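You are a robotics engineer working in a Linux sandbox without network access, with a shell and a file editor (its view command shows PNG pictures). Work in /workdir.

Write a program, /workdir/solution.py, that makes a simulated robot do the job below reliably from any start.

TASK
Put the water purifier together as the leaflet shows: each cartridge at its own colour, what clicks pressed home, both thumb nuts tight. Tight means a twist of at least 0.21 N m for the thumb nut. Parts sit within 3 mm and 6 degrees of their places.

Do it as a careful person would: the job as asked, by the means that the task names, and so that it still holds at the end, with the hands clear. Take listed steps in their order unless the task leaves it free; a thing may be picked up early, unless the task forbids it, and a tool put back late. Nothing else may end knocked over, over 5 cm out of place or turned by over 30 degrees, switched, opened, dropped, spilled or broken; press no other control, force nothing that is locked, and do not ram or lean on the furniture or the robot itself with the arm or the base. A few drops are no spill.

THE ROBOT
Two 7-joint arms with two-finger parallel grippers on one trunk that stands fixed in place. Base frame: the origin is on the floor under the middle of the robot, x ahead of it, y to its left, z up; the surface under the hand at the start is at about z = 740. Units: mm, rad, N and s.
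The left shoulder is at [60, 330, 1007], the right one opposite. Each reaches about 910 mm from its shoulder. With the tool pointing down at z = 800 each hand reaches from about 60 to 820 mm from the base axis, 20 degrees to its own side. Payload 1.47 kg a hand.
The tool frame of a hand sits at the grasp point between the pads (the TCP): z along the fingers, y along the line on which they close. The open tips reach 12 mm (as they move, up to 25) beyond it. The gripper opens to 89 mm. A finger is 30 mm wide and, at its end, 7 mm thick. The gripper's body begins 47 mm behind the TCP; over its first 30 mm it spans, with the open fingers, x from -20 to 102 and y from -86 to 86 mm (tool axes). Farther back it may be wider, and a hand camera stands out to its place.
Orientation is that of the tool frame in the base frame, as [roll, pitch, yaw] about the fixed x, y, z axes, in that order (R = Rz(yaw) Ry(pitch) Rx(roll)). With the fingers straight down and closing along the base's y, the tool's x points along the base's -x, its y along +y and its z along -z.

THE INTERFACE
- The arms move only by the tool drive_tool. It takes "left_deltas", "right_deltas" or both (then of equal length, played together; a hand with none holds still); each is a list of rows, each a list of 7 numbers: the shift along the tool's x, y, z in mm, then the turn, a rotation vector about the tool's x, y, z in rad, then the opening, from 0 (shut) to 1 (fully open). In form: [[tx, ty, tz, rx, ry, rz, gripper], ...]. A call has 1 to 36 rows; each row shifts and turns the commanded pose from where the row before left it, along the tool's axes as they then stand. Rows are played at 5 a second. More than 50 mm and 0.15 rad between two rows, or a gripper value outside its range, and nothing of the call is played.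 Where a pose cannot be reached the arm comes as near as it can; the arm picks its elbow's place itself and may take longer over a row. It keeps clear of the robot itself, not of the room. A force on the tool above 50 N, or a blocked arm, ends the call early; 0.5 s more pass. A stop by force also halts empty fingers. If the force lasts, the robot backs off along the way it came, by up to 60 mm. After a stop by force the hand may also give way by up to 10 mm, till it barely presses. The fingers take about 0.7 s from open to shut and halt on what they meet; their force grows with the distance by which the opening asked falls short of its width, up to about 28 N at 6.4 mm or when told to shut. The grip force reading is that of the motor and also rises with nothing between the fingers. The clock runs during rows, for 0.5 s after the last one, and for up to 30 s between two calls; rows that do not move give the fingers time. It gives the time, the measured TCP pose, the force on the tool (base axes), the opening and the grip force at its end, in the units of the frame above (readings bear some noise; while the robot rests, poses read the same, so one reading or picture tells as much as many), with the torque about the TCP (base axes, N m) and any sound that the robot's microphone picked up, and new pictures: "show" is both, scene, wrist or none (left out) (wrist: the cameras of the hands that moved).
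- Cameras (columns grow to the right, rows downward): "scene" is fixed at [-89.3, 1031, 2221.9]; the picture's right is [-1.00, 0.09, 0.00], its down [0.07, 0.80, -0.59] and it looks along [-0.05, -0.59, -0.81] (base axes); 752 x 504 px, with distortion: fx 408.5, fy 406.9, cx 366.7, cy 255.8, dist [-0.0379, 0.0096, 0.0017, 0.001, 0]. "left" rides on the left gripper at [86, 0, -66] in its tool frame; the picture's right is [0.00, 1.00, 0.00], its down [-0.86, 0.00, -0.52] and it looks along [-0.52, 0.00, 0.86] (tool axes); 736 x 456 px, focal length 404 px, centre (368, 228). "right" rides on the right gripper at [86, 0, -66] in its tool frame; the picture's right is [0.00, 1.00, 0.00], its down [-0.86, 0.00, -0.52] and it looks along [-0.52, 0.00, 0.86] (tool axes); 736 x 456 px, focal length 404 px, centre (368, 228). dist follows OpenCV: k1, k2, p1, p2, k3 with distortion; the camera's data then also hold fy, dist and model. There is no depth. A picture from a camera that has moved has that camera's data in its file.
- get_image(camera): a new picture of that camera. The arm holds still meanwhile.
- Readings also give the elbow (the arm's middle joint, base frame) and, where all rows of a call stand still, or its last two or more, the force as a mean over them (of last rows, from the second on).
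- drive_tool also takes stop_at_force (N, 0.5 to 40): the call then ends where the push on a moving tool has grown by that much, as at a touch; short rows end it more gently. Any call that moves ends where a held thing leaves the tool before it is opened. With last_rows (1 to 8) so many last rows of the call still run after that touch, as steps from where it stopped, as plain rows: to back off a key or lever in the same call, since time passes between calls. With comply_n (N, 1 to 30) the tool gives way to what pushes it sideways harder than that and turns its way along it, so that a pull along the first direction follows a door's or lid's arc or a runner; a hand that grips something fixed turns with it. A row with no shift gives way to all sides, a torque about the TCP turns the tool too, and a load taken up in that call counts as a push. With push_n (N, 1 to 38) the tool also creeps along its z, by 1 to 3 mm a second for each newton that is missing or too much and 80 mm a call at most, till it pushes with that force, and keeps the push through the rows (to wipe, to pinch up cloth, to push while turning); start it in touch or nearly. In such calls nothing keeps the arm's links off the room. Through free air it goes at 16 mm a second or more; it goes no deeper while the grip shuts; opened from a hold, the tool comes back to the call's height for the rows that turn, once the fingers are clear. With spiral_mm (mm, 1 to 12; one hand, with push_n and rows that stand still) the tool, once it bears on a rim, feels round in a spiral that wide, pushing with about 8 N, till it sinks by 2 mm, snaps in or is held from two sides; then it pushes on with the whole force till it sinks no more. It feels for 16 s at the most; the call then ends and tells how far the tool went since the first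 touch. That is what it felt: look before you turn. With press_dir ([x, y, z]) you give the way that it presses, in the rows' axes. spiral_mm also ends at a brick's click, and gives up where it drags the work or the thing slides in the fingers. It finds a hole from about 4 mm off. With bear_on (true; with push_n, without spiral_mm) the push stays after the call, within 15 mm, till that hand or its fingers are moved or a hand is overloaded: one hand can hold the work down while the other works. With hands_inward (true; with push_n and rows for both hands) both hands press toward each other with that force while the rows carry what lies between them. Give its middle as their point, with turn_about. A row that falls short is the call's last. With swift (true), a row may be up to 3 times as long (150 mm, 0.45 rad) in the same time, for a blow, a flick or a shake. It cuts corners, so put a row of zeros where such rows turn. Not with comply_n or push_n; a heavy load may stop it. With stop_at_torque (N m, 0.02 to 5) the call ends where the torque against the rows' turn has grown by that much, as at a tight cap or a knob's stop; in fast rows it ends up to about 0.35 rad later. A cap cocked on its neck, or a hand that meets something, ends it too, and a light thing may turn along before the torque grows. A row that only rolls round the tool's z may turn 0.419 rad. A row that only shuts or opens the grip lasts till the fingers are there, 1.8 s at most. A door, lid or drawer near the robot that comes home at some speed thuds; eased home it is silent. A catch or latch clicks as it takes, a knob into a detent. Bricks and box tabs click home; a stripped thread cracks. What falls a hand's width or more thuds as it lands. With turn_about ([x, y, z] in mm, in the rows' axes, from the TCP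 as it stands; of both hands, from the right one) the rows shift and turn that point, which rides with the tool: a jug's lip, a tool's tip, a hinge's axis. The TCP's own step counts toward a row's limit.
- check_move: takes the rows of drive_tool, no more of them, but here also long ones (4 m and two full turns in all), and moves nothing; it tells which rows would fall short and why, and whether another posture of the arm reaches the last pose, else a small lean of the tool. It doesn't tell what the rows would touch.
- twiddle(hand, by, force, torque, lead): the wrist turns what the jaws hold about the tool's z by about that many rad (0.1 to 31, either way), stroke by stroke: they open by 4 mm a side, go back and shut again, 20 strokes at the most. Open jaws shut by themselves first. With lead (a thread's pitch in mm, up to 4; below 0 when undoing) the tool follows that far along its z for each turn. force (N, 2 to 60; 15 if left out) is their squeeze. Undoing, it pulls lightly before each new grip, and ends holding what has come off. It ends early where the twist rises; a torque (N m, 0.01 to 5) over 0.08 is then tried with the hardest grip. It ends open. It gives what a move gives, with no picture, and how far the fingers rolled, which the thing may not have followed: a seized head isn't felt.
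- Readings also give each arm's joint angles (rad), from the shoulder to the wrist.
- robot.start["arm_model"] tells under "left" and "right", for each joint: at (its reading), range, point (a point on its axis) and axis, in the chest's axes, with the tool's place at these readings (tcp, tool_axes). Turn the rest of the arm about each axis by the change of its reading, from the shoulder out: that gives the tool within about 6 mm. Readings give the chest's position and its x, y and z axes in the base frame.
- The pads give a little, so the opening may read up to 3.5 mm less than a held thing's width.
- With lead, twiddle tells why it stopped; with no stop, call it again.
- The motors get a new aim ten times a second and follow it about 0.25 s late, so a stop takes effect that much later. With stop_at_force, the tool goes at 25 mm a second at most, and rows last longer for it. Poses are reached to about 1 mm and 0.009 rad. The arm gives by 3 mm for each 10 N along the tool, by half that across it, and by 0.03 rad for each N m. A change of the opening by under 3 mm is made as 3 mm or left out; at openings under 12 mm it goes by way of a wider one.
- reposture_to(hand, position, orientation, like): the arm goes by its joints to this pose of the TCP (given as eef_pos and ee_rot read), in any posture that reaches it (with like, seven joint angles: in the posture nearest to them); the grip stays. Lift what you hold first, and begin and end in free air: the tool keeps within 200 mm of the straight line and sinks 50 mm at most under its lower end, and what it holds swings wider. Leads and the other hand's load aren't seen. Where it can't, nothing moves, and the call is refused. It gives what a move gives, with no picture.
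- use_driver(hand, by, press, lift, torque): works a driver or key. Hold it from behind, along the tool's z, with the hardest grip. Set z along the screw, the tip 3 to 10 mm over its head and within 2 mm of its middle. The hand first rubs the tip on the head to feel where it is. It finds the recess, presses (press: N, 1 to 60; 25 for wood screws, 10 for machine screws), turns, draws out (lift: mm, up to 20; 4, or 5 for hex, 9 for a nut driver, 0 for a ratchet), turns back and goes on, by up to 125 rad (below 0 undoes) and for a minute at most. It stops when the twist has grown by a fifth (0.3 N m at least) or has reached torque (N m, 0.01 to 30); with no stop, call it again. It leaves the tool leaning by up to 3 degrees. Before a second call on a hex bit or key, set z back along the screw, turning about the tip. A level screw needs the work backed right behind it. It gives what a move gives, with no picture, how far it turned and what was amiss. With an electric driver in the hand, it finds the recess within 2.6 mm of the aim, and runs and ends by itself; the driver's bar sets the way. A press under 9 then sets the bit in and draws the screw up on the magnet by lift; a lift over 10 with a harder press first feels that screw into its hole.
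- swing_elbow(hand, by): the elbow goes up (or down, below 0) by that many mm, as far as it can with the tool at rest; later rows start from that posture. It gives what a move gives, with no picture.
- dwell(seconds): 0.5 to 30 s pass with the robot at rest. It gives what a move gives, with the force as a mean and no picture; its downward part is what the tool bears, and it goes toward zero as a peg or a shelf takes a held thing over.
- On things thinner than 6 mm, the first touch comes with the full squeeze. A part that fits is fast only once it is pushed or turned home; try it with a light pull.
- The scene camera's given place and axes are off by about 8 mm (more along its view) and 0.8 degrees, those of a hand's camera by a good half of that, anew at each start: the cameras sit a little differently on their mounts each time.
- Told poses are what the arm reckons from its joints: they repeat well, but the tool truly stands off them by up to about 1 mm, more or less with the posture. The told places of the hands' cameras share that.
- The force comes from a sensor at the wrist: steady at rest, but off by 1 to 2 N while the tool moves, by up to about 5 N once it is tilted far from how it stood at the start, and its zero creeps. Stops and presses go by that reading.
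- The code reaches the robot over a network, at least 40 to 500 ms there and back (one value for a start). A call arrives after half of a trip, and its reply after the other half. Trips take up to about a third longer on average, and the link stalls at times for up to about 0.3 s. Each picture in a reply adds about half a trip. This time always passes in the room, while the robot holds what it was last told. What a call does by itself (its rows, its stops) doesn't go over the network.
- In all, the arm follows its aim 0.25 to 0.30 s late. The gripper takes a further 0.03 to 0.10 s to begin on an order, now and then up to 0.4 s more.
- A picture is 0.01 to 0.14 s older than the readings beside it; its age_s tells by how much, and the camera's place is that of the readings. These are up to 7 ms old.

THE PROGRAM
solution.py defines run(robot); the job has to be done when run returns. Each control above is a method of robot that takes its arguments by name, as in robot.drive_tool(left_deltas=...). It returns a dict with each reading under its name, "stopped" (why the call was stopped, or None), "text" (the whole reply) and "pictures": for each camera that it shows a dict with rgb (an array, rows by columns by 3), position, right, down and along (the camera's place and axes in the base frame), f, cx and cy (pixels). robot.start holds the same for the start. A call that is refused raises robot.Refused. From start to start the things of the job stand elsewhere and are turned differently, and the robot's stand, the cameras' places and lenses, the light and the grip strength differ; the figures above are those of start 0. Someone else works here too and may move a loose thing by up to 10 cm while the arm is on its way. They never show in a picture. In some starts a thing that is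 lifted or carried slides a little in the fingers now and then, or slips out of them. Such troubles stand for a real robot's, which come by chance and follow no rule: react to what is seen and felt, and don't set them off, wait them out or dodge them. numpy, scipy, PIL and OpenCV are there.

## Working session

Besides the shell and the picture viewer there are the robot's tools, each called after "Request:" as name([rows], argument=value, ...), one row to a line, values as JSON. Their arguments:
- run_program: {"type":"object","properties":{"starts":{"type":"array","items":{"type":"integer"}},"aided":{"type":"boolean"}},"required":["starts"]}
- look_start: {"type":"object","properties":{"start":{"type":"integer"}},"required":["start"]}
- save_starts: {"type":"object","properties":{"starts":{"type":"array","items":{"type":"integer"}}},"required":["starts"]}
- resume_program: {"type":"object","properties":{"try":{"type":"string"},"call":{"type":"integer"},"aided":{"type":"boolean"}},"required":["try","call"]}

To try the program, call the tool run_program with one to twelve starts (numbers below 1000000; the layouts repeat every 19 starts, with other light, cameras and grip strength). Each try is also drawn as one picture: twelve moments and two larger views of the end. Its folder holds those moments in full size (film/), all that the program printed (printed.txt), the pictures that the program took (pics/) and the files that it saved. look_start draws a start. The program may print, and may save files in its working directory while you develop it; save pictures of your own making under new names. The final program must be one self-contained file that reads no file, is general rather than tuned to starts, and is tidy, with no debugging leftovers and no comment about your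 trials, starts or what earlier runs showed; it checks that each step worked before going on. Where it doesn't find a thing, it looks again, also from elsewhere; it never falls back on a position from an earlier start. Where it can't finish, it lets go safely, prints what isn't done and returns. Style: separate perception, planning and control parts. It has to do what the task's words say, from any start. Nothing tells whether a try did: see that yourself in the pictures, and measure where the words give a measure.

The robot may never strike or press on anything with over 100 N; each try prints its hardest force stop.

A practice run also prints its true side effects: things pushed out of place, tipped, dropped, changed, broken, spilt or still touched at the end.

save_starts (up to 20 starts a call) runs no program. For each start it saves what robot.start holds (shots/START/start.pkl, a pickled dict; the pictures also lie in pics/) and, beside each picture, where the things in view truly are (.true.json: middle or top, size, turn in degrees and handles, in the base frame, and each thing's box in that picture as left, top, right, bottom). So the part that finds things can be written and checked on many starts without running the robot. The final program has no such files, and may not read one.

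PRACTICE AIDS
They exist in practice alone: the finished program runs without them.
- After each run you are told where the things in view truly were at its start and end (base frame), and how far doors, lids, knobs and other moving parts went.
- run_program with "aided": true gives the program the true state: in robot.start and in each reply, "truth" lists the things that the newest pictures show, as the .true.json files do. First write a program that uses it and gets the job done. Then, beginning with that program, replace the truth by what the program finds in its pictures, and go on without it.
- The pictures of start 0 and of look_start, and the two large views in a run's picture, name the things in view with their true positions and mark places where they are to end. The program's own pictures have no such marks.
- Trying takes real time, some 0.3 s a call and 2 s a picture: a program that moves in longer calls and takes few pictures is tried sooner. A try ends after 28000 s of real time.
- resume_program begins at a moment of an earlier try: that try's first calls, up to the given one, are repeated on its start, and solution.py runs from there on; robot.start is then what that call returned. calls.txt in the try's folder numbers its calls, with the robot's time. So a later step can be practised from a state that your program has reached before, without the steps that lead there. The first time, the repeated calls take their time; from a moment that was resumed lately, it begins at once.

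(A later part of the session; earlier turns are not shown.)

View /workdir/v/a.png

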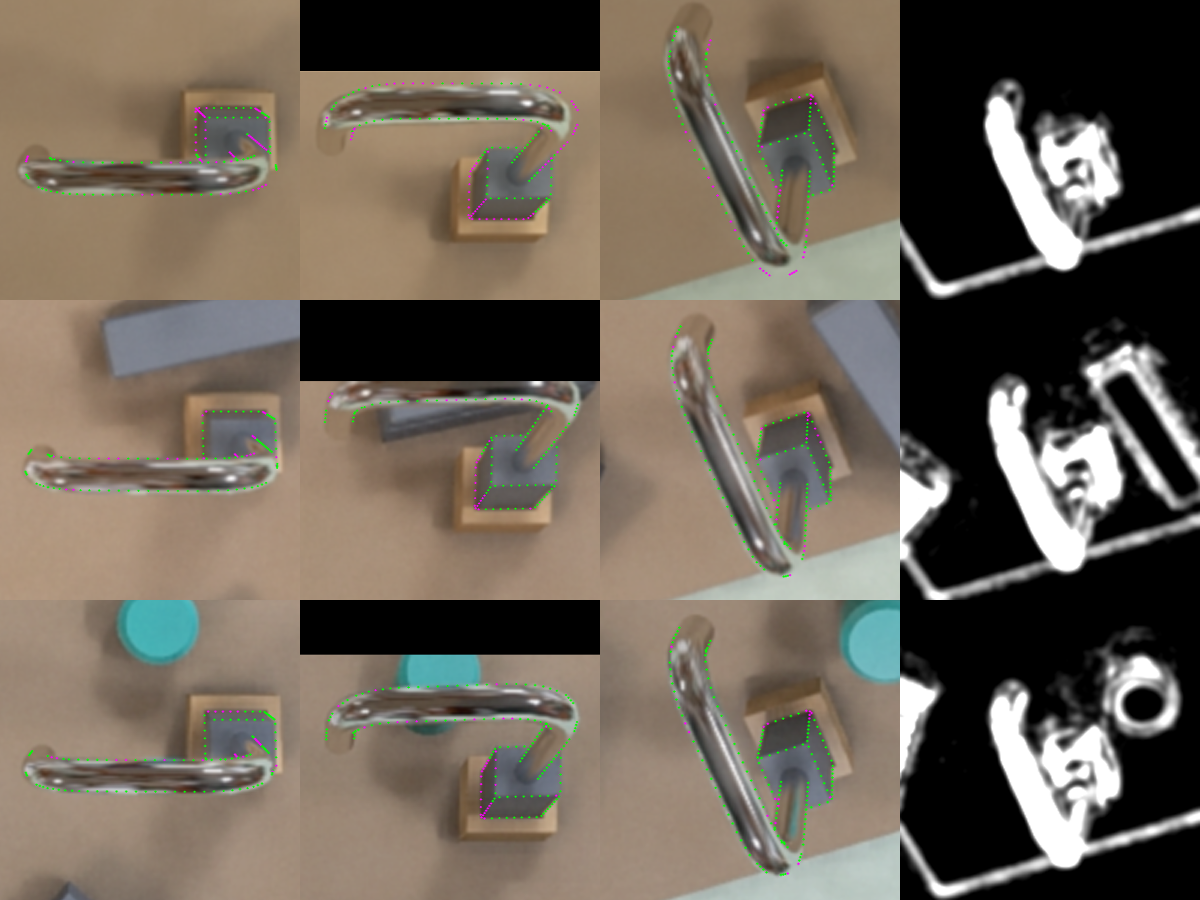

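```bash
cd /workdir && ls && wc -l src/*.py && cat src/a_geometry.py src/b_kit.py
```

```text
__pycache__
ba0.py
ba1.npy
ba1.py
ba2.py
build.sh
c6.pkl
c6.py
cal.pkl
data
devlib.py
dv.py
fb.py
fs.py
kin.py
mont.py
o1.txt
o2.txt
pics
pr.sh
prof
rect.py
runs
sc
shots
show.py
sol.py
solution.py
src
start0
survey_script.py
sv.py
t1.py
t2.py
t3.py
t4.py
t5.py
tab.py
tri.py
v
  191 src/a_geometry.py
  147 src/b_kit.py
  234 src/c_sight.py
  268 src/d_scene.py
  840 total
"""Puts the water purifier together.

The file has five parts: geometry, the kit's shapes, perception, planning and control.
Units are mm, rad, N and s. A pose is a 4 x 4 matrix in the robot's base frame.
"""
import itertools

import cv2
import numpy as np
from scipy.ndimage import map_coordinates
from scipy.spatial import ConvexHull
from scipy.spatial.transform import Rotation

# ======================================================================================
# Geometry
# ======================================================================================

EX, EY, EZ = np.eye(3)
SIDES = ("left", "right")
norm = np.linalg.norm
rad = np.radians


def unit(v):
    return v / (norm(v, axis=-1, keepdims=True) + 1e-12)


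def turn(vector):
    return Rotation.from_rotvec(vector).as_matrix()


def turn_vector(rotation):
    return Rotation.from_matrix(rotation).as_rotvec()


def frame(position=(0, 0, 0), rotation=np.eye(3)):
    """A pose, or a stack of poses."""
    position, rotation = np.asarray(position, float), np.asarray(rotation, float)
    pose = np.zeros(np.broadcast_shapes(position.shape[:-1], rotation.shape[:-2]) + (4, 4))
    pose[..., :3, :3], pose[..., :3, 3], pose[..., 3, 3] = rotation, position, 1
    return pose


def spin(vector):
    return frame(rotation=turn(vector))


def inverse(pose):
    back = np.swapaxes(pose[..., :3, :3], -1, -2)
    return frame(-(back @ pose[..., :3, 3:])[..., 0], back)


def place(pose, points):
    """Points given in the frame of a pose (or of each of a stack), in the outer frame."""
    if np.ndim(points) == 1:
        return pose[..., :3, :3] @ points + pose[..., :3, 3]
    return points @ np.swapaxes(pose[..., :3, :3], -1, -2) + pose[..., None, :3, 3]


def shifted(pose, shift):
    return frame(pose[..., :3, 3] + shift, pose[..., :3, :3])


def turned(pose, vector, about):
    """The pose turned about a point, both given in the outer frame."""
    return frame(about) @ spin(vector) @ frame(-np.asarray(about)) @ pose


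def shortest_turn(start, end):
    """The rotation vector that takes one direction to another."""
    axis = np.cross(start, end)
    if norm(axis) < 1e-9:
        axis = np.cross(start, [0.3, 0.5, 0.8])
    return unit(axis) * np.arccos(np.clip(start @ end, -1, 1))


def gap(a, b):
    """Distance and angle between two poses."""
    return norm(a[:3, 3] - b[:3, 3]), norm(turn_vector(a[:3, :3].T @ b[:3, :3]))


def between(a, b, step, angle_step):
    """Evenly spaced poses on the straight way from a to b, without a."""
    distance, angle = gap(a, b)
    count = int(max(1, np.ceil(distance / step), np.ceil(angle / angle_step)))
    share = np.arange(1, count + 1)[:, None] / count
    vector = turn_vector(a[:3, :3].T @ b[:3, :3])
    return frame(a[:3, 3] + share * (b[:3, 3] - a[:3, 3]), a[:3, :3] @ turn(share * vector))


def box(x, y, z):
    return np.array(list(itertools.product(x, y, z)), float)


def ring(radius, z, centre=(0, 0), count=32):
    angle = np.arange(count) * 2 * np.pi / count
    return np.c_[centre[0] + radius * np.cos(angle), centre[1] + radius * np.sin(angle),
                 np.full(count, z)]


def lathe(profile, centre=(0, 0), count=32):
    return np.vstack([ring(radius, z, centre, count) for radius, z in profile])


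def rectangle(x, y, z):
    return box(x, y, [z])[[0, 1, 3, 2]]


class Solid:
    """A convex body, perhaps with convex hollows. `shows` says which of its edges can be
    matched in a picture: "all", "outline", "flanks" (its rounded sides alone) or "none"."""

    def __init__(self, points, paint=-1, shows="all", hollows=()):
        hull = ConvexHull(points)
        self.paint, self.shows, self.hollows = paint, shows, [Solid(h) for h in hollows]
        self.corners = points[hull.vertices]
        self.planes = np.unique(hull.equations.round(5) + 0.0, axis=0)
        self.centre = (points.min(0) + points.max(0)) / 2
        self.radius = norm(points - self.centre, axis=1).max()
        normals = hull.equations[:, :3]
        self.edges = [(points[corner[k - 1]], points[corner[k - 2]], normals[face], normals[other])
                      for face, corner in enumerate(hull.simplices)
                      for k, other in enumerate(hull.neighbors[face])
                      if other > face and normals[face] @ normals[other] < 0.99995]

    def distance(self, points):
        """How far points are outside at least; below zero inside. Hollows count as filled."""
        return (points @ self.planes[:, :3].T + self.planes[:, 3]).max(-1)

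    def span(self, starts, eye, grow):
        """Where the lines from the starts to the eye enter and leave, as shares of the way."""
        height = starts @ self.planes[:, :3].T + self.planes[:, 3] - grow
        rise = (eye - starts) @ self.planes[:, :3].T
        share = -height / np.where(abs(rise) < 1e-9, 1e-9, rise)
        return (np.where(rise <= -1e-9, share, 0).max(1).clip(0, None),
                np.where(rise > -1e-9, share, 1).min(1).clip(None, 1))

    def hides(self, points, eye, grow):
        hidden = np.zeros(len(points), bool)
        way = unit(points - eye)
        near = norm(np.cross(self.centre - eye, way), axis=1) < self.radius + abs(grow) * 2
        if near.any():
            enter, leave = self.span(points[near], eye, grow)
            hit = enter < leave
            for hollow in self.hollows:
                first, last = hollow.span(points[near], eye, -grow)
                hit &= (first > enter) | (last < leave)
            hidden[near] = hit
        return hidden


class Shape:
    """Solids and flat marks (a closed line and its normal), with sample points on all edges.
    Small features, which tell one end or side from the other, get a greater weight."""

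    def __init__(self, solids, marks=(), spacing=3.0):
        self.solids = solids
        self.corners = np.vstack([solid.corners for solid in solids])
        self.centre = (self.corners.min(0) + self.corners.max(0)) / 2
        self.radius = norm(self.corners - self.centre, axis=1).max()
        edges = []
        for solid in solids:
            for a, b, n1, n2 in solid.edges:
                sharp = n1 @ n2 < 0.85
                if solid.shows != "none" and not (sharp and solid.shows == "flanks"):
                    edges.append((a, b, n1, n2, sharp and solid.shows == "all", solid.paint,
                                  solid.radius < 9 and solid.shows == "outline"))
        for line, normal in marks:
            small = np.ptp(line, axis=0).max() < 12
            edges += [(a, b, normal, normal, True, -1, small) for a, b in zip(line, np.roll(line, 1, 0))]
        rows = []
        for a, b, n1, n2, crease, paint, small in edges:
            count = int(np.ceil(norm(b - a) / spacing))
            rows += [np.r_[a + (b - a) * (k + 0.5) / count, unit(b - a), n1, n2, crease, paint,
                           norm(b - a) / count * (3 if small else 1)] for k in range(count)]
        rows = np.reshape(rows, (-1, 15))
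        self.points, self.tangents, self.normals1, self.normals2 = np.split(rows[:, :12], 4, 1)
        self.crease, self.paint = rows[:, 12] > 0, rows[:, 13].astype(int)
        self.length = rows[:, 14]

    def distance(self, points):
        return np.min([solid.distance(points) for solid in self.solids], 0)

    def hides(self, pose, points, eye, grow):
        back = inverse(pose)
        points, eye = place(back, points), place(back, eye)
        hidden = np.zeros(len(points), bool)
        near = norm(np.cross(self.centre - eye, unit(points - eye)), axis=1) < self.radius + 4
        if near.any():
            hidden[near] = np.any([s.hides(points[near], eye, grow) for s in self.solids], 0)
        return hidden


# ======================================================================================
# The kit's shapes. A part's frame has its origin under its foot, and z up as it is fitted.
# ======================================================================================

BOARD, TABLE, WHITE, GREY, BLACK, SLATE, YELLOW, GREEN, BLUE, RED, TEAL, SHINY = range(12)
CARTRIDGE_PAINTS = {YELLOW: "yellow", GREEN: "green", BLUE: "blue", RED: "red"}
TABLE_TOP = 740.0
BOARD_THICKNESS = 9.0

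SOCKET_YS = (90.0, 30.0, -30.0, -90.0)
LINK_YS = (60.0, -60.0)
POST_YS = (140.0, -140.0)
STEM_XY, TRAY_XY, SPOUT_XY = (-80.0, 90.0), (-80.0, -45.0), (-80.0, -120.0)
PLATE_TOP, BLOCK_TOP, POST_TOP, STUD_TOP = 12.0, 30.0, 122.5, 147.0


def around(centre, half):
    return centre - half, centre + half


def rounded_box(x, y, z, edge):
    """A box with its upper edges taken off."""
    inset = np.array([edge, -edge])
    return np.vstack([box(x, y, (z[0], z[1] - edge)), box(x + inset, y + inset, [z[1]])])


def base_shape():
    sockets = [lathe([(23.6, 10), (23.6, 36)], (0, y), 16) for y in SOCKET_YS]
    solids = [Solid(rounded_box((-117.6, 44.6), (-154.5, 154.5), (2, PLATE_TOP), 2), WHITE, "outline"),
              Solid(box((-36, 36), (-124, 124), (PLATE_TOP, BLOCK_TOP)), hollows=sockets),
              Solid(lathe([(18, PLATE_TOP), (18, 18)], STEM_XY), SLATE, "outline"),
              Solid(lathe([(3.8, 18), (3.8, 27.5)], STEM_XY, 16), shows="none")]
    marks = []
    for (x, y), (dx, dy), wall, top in ((TRAY_XY, (27.6, 38.6), 3.2, 19), (SPOUT_XY, (9.5, 12.6), 5.3, 26)):
        solids.append(Solid(box(around(x, dx + wall), around(y, dy + wall), (PLATE_TOP, top)),
                            hollows=[box(around(x, dx), around(y, dy), (10, top + 5))]))
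        marks.append((rectangle(around(x, dx), around(y, dy), top), EZ))
    for y in POST_YS:
        solids += [Solid(lathe([(8, PLATE_TOP), (8, POST_TOP)], (0, y), 16), shows="flanks"),
                   Solid(lathe([(3.9, POST_TOP), (3.9, STUD_TOP - 0.4)], (0, y), 16), shows="outline")]
    for y in SOCKET_YS:
        marks += [(ring(23.6, BLOCK_TOP, (0, y)), EZ), (ring(11.9, PLATE_TOP + 0.2, (0, y), 24), EZ),
                  (box([-36], around(y, 18), (13.7, 29))[[0, 1, 3, 2]], -EX)]
    return Shape(solids, marks, spacing=5.0)


def cartridge_shape(paint):
    body = lathe([(20.3, 0), (23, 2.7), (23.3, 28), (23.3, 80), (23, 87.5), (20.3, 90.2)])
    nipple = lathe([(4.9, 90.2), (4.9, 99.3), (3.4, 100.8)], count=16)
    return Shape([Solid(body, paint, "outline"), Solid(nipple, WHITE, "outline")])


def link_shape():
    return Shape([Solid(rounded_box((-11.8, 11.8), (-42.7, 42.7), (0, 20), 1.5), SLATE, "outline")],
                 [(ring(5.3, 0, (0, y), 16), -EZ) for y in (30, -30)])


def bar_shape():
    x, y, faces = (-13.1, 13.1), (-153.9, 153.9), ((0, -EZ), (6, EZ))
    return Shape([Solid(box(x, y, (0, 6)), SHINY, "none")],
                 [(rectangle(x, y, z), up) for z, up in faces]
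                 + [(ring(4.7, z, (0, post), 16), up) for post in POST_YS for z, up in faces], spacing=5.0)


def nut_shape():
    return Shape([Solid(lathe([(14.9, 3.8), (14.9, 14.9)], count=10), BLACK, "outline"),
                  Solid(lathe([(9.3, 0), (9.3, 3.8)], count=20), BLACK, "outline")],
                 [(ring(4, 14.9, count=16), EZ), (ring(4, 0, count=16), -EZ)], spacing=2.0)


def knob_shape():
    return Shape([Solid(lathe([(15.7, 0), (15.7, 19.6), (13.3, 22)]), TEAL, "outline")],
                 [(ring(4.2, 0, count=16), -EZ)])


def grid_shape():
    ribs = [(rectangle((-22.7, 22.7), around(7.72 * k, 1.85), 20.5), EZ) for k in range(-4, 5)]
    return Shape([Solid(box((-26.4, 26.4), (-37.4, 37.4), (0, 18.3)), SLATE)], ribs)


def spout_shape():
    top, reach, first, second = 101.5, 70.5, 21.0, 15.0
    arc = np.linspace(0, np.pi / 2, 5)
    line = [(0, 40.5, 0),
            *[(first * (1 - np.cos(a)), top - first * (1 - np.sin(a)), a) for a in arc],
            *[(reach - second * (1 - np.sin(a)), top - second * (1 - np.cos(a)), a + np.pi / 2) for a in arc],
            (reach, 75.5, np.pi)]
    rings = [place(frame((0, y, z), turn(-a * EX)), ring(4.6, 0, count=16)) for y, z, a in line]
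    return Shape([Solid(box((-9, 9), (-11.8, 11.8), (0, 14)), SLATE, "none"),
                  Solid(box((-9, 9), (-11.8, 11.8), (14, 40.5)), SLATE),
                  *[Solid(np.vstack(pair), SHINY, "flanks") for pair in zip(rings, rings[1:])]])


def finger_tip(width):
    """How far the fingers reach beyond the grasp point at an opening."""
    return -30.04 + np.sqrt(55.0 ** 2 - (width / 2 - 8.95) ** 2)


def finger_boxes(width):
    """Pad, back and knuckle of both fingers, as ranges along the tool's axes."""
    half, tip = width / 2, finger_tip(width)
    one = [(15.5, (half, half + 7), (tip - 40, tip)),
           (8.5, (half + 7, half + 14.5), (tip - 48, tip - 7)),
           (14, (half + 2, half + 16), (-50, tip - 40))]
    return [((-x, x), np.multiply(y, sign), z) for x, y, z in one for sign in (1, -1)]


class Kind:
    """A sort of part. `rests` lists the axes of its frame that point up when it lies still,
    the usual one first. `turns` is how many turns about its z leave it the same (0: any)."""

    def __init__(self, name, shape, paint, rests, turns):
        self.name, self.shape, self.paint, self.turns = name, shape, paint, turns
        self.rests = np.array(rests, float)
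        chance = np.random.default_rng(0)
        cloud = chance.uniform(shape.corners.min(0), shape.corners.max(0), (20000, 3))
        depth = np.min([s.distance(cloud) for s in shape.solids if s.paint in (paint, SLATE)], 0)
        self.probes = spread(cloud[depth < -1.2], 48)
        self.middle = shape.solids[0].centre
        cloud = chance.uniform(shape.corners.min(0) - 10, shape.corners.max(0) + 10, (20000, 3))
        self.shell = spread(cloud[abs(shape.distance(cloud) - 8) < 1], 40)
        slope = [shape.distance(self.shell + axis) - shape.distance(self.shell - axis) for axis in np.eye(3)]
        self.shell_normals = unit(np.transpose(slope))


def spread(points, count):
    """A choice of points that lie far apart."""
    chosen, distance = [], np.full(len(points), np.inf)
    for _ in range(count):
        chosen.append(points[distance.argmax()])
        distance = np.minimum(distance, norm(points - chosen[-1], axis=1))
    return np.array(chosen)


BASE = Kind("base", base_shape(), WHITE, [EZ], 1)
BOARD_SHAPE = Shape([Solid(box((-170, 170), (-410, 410), (-BOARD_THICKNESS, 0)), BOARD, "outline")],
                    spacing=12.0)
CARTRIDGES = {paint: Kind(name + " cartridge", cartridge_shape(paint), paint, [EZ, EX], 0)
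              for paint, name in CARTRIDGE_PAINTS.items()}
LINK = Kind("link", link_shape(), SLATE, [EZ, -EZ, EX], 2)
BAR = Kind("bar", bar_shape(), SHINY, [EZ], 2)
NUT = Kind("thumb nut", nut_shape(), BLACK, [EZ, -EZ, EX], 10)
KNOB = Kind("knob", knob_shape(), TEAL, [EZ, -EZ, EX], 0)
GRID = Kind("grid", grid_shape(), SLATE, [EZ, -EZ, EX], 2)
SPOUT = Kind("spout", spout_shape(), SHINY, [EZ, EX, -EX], 1)
```

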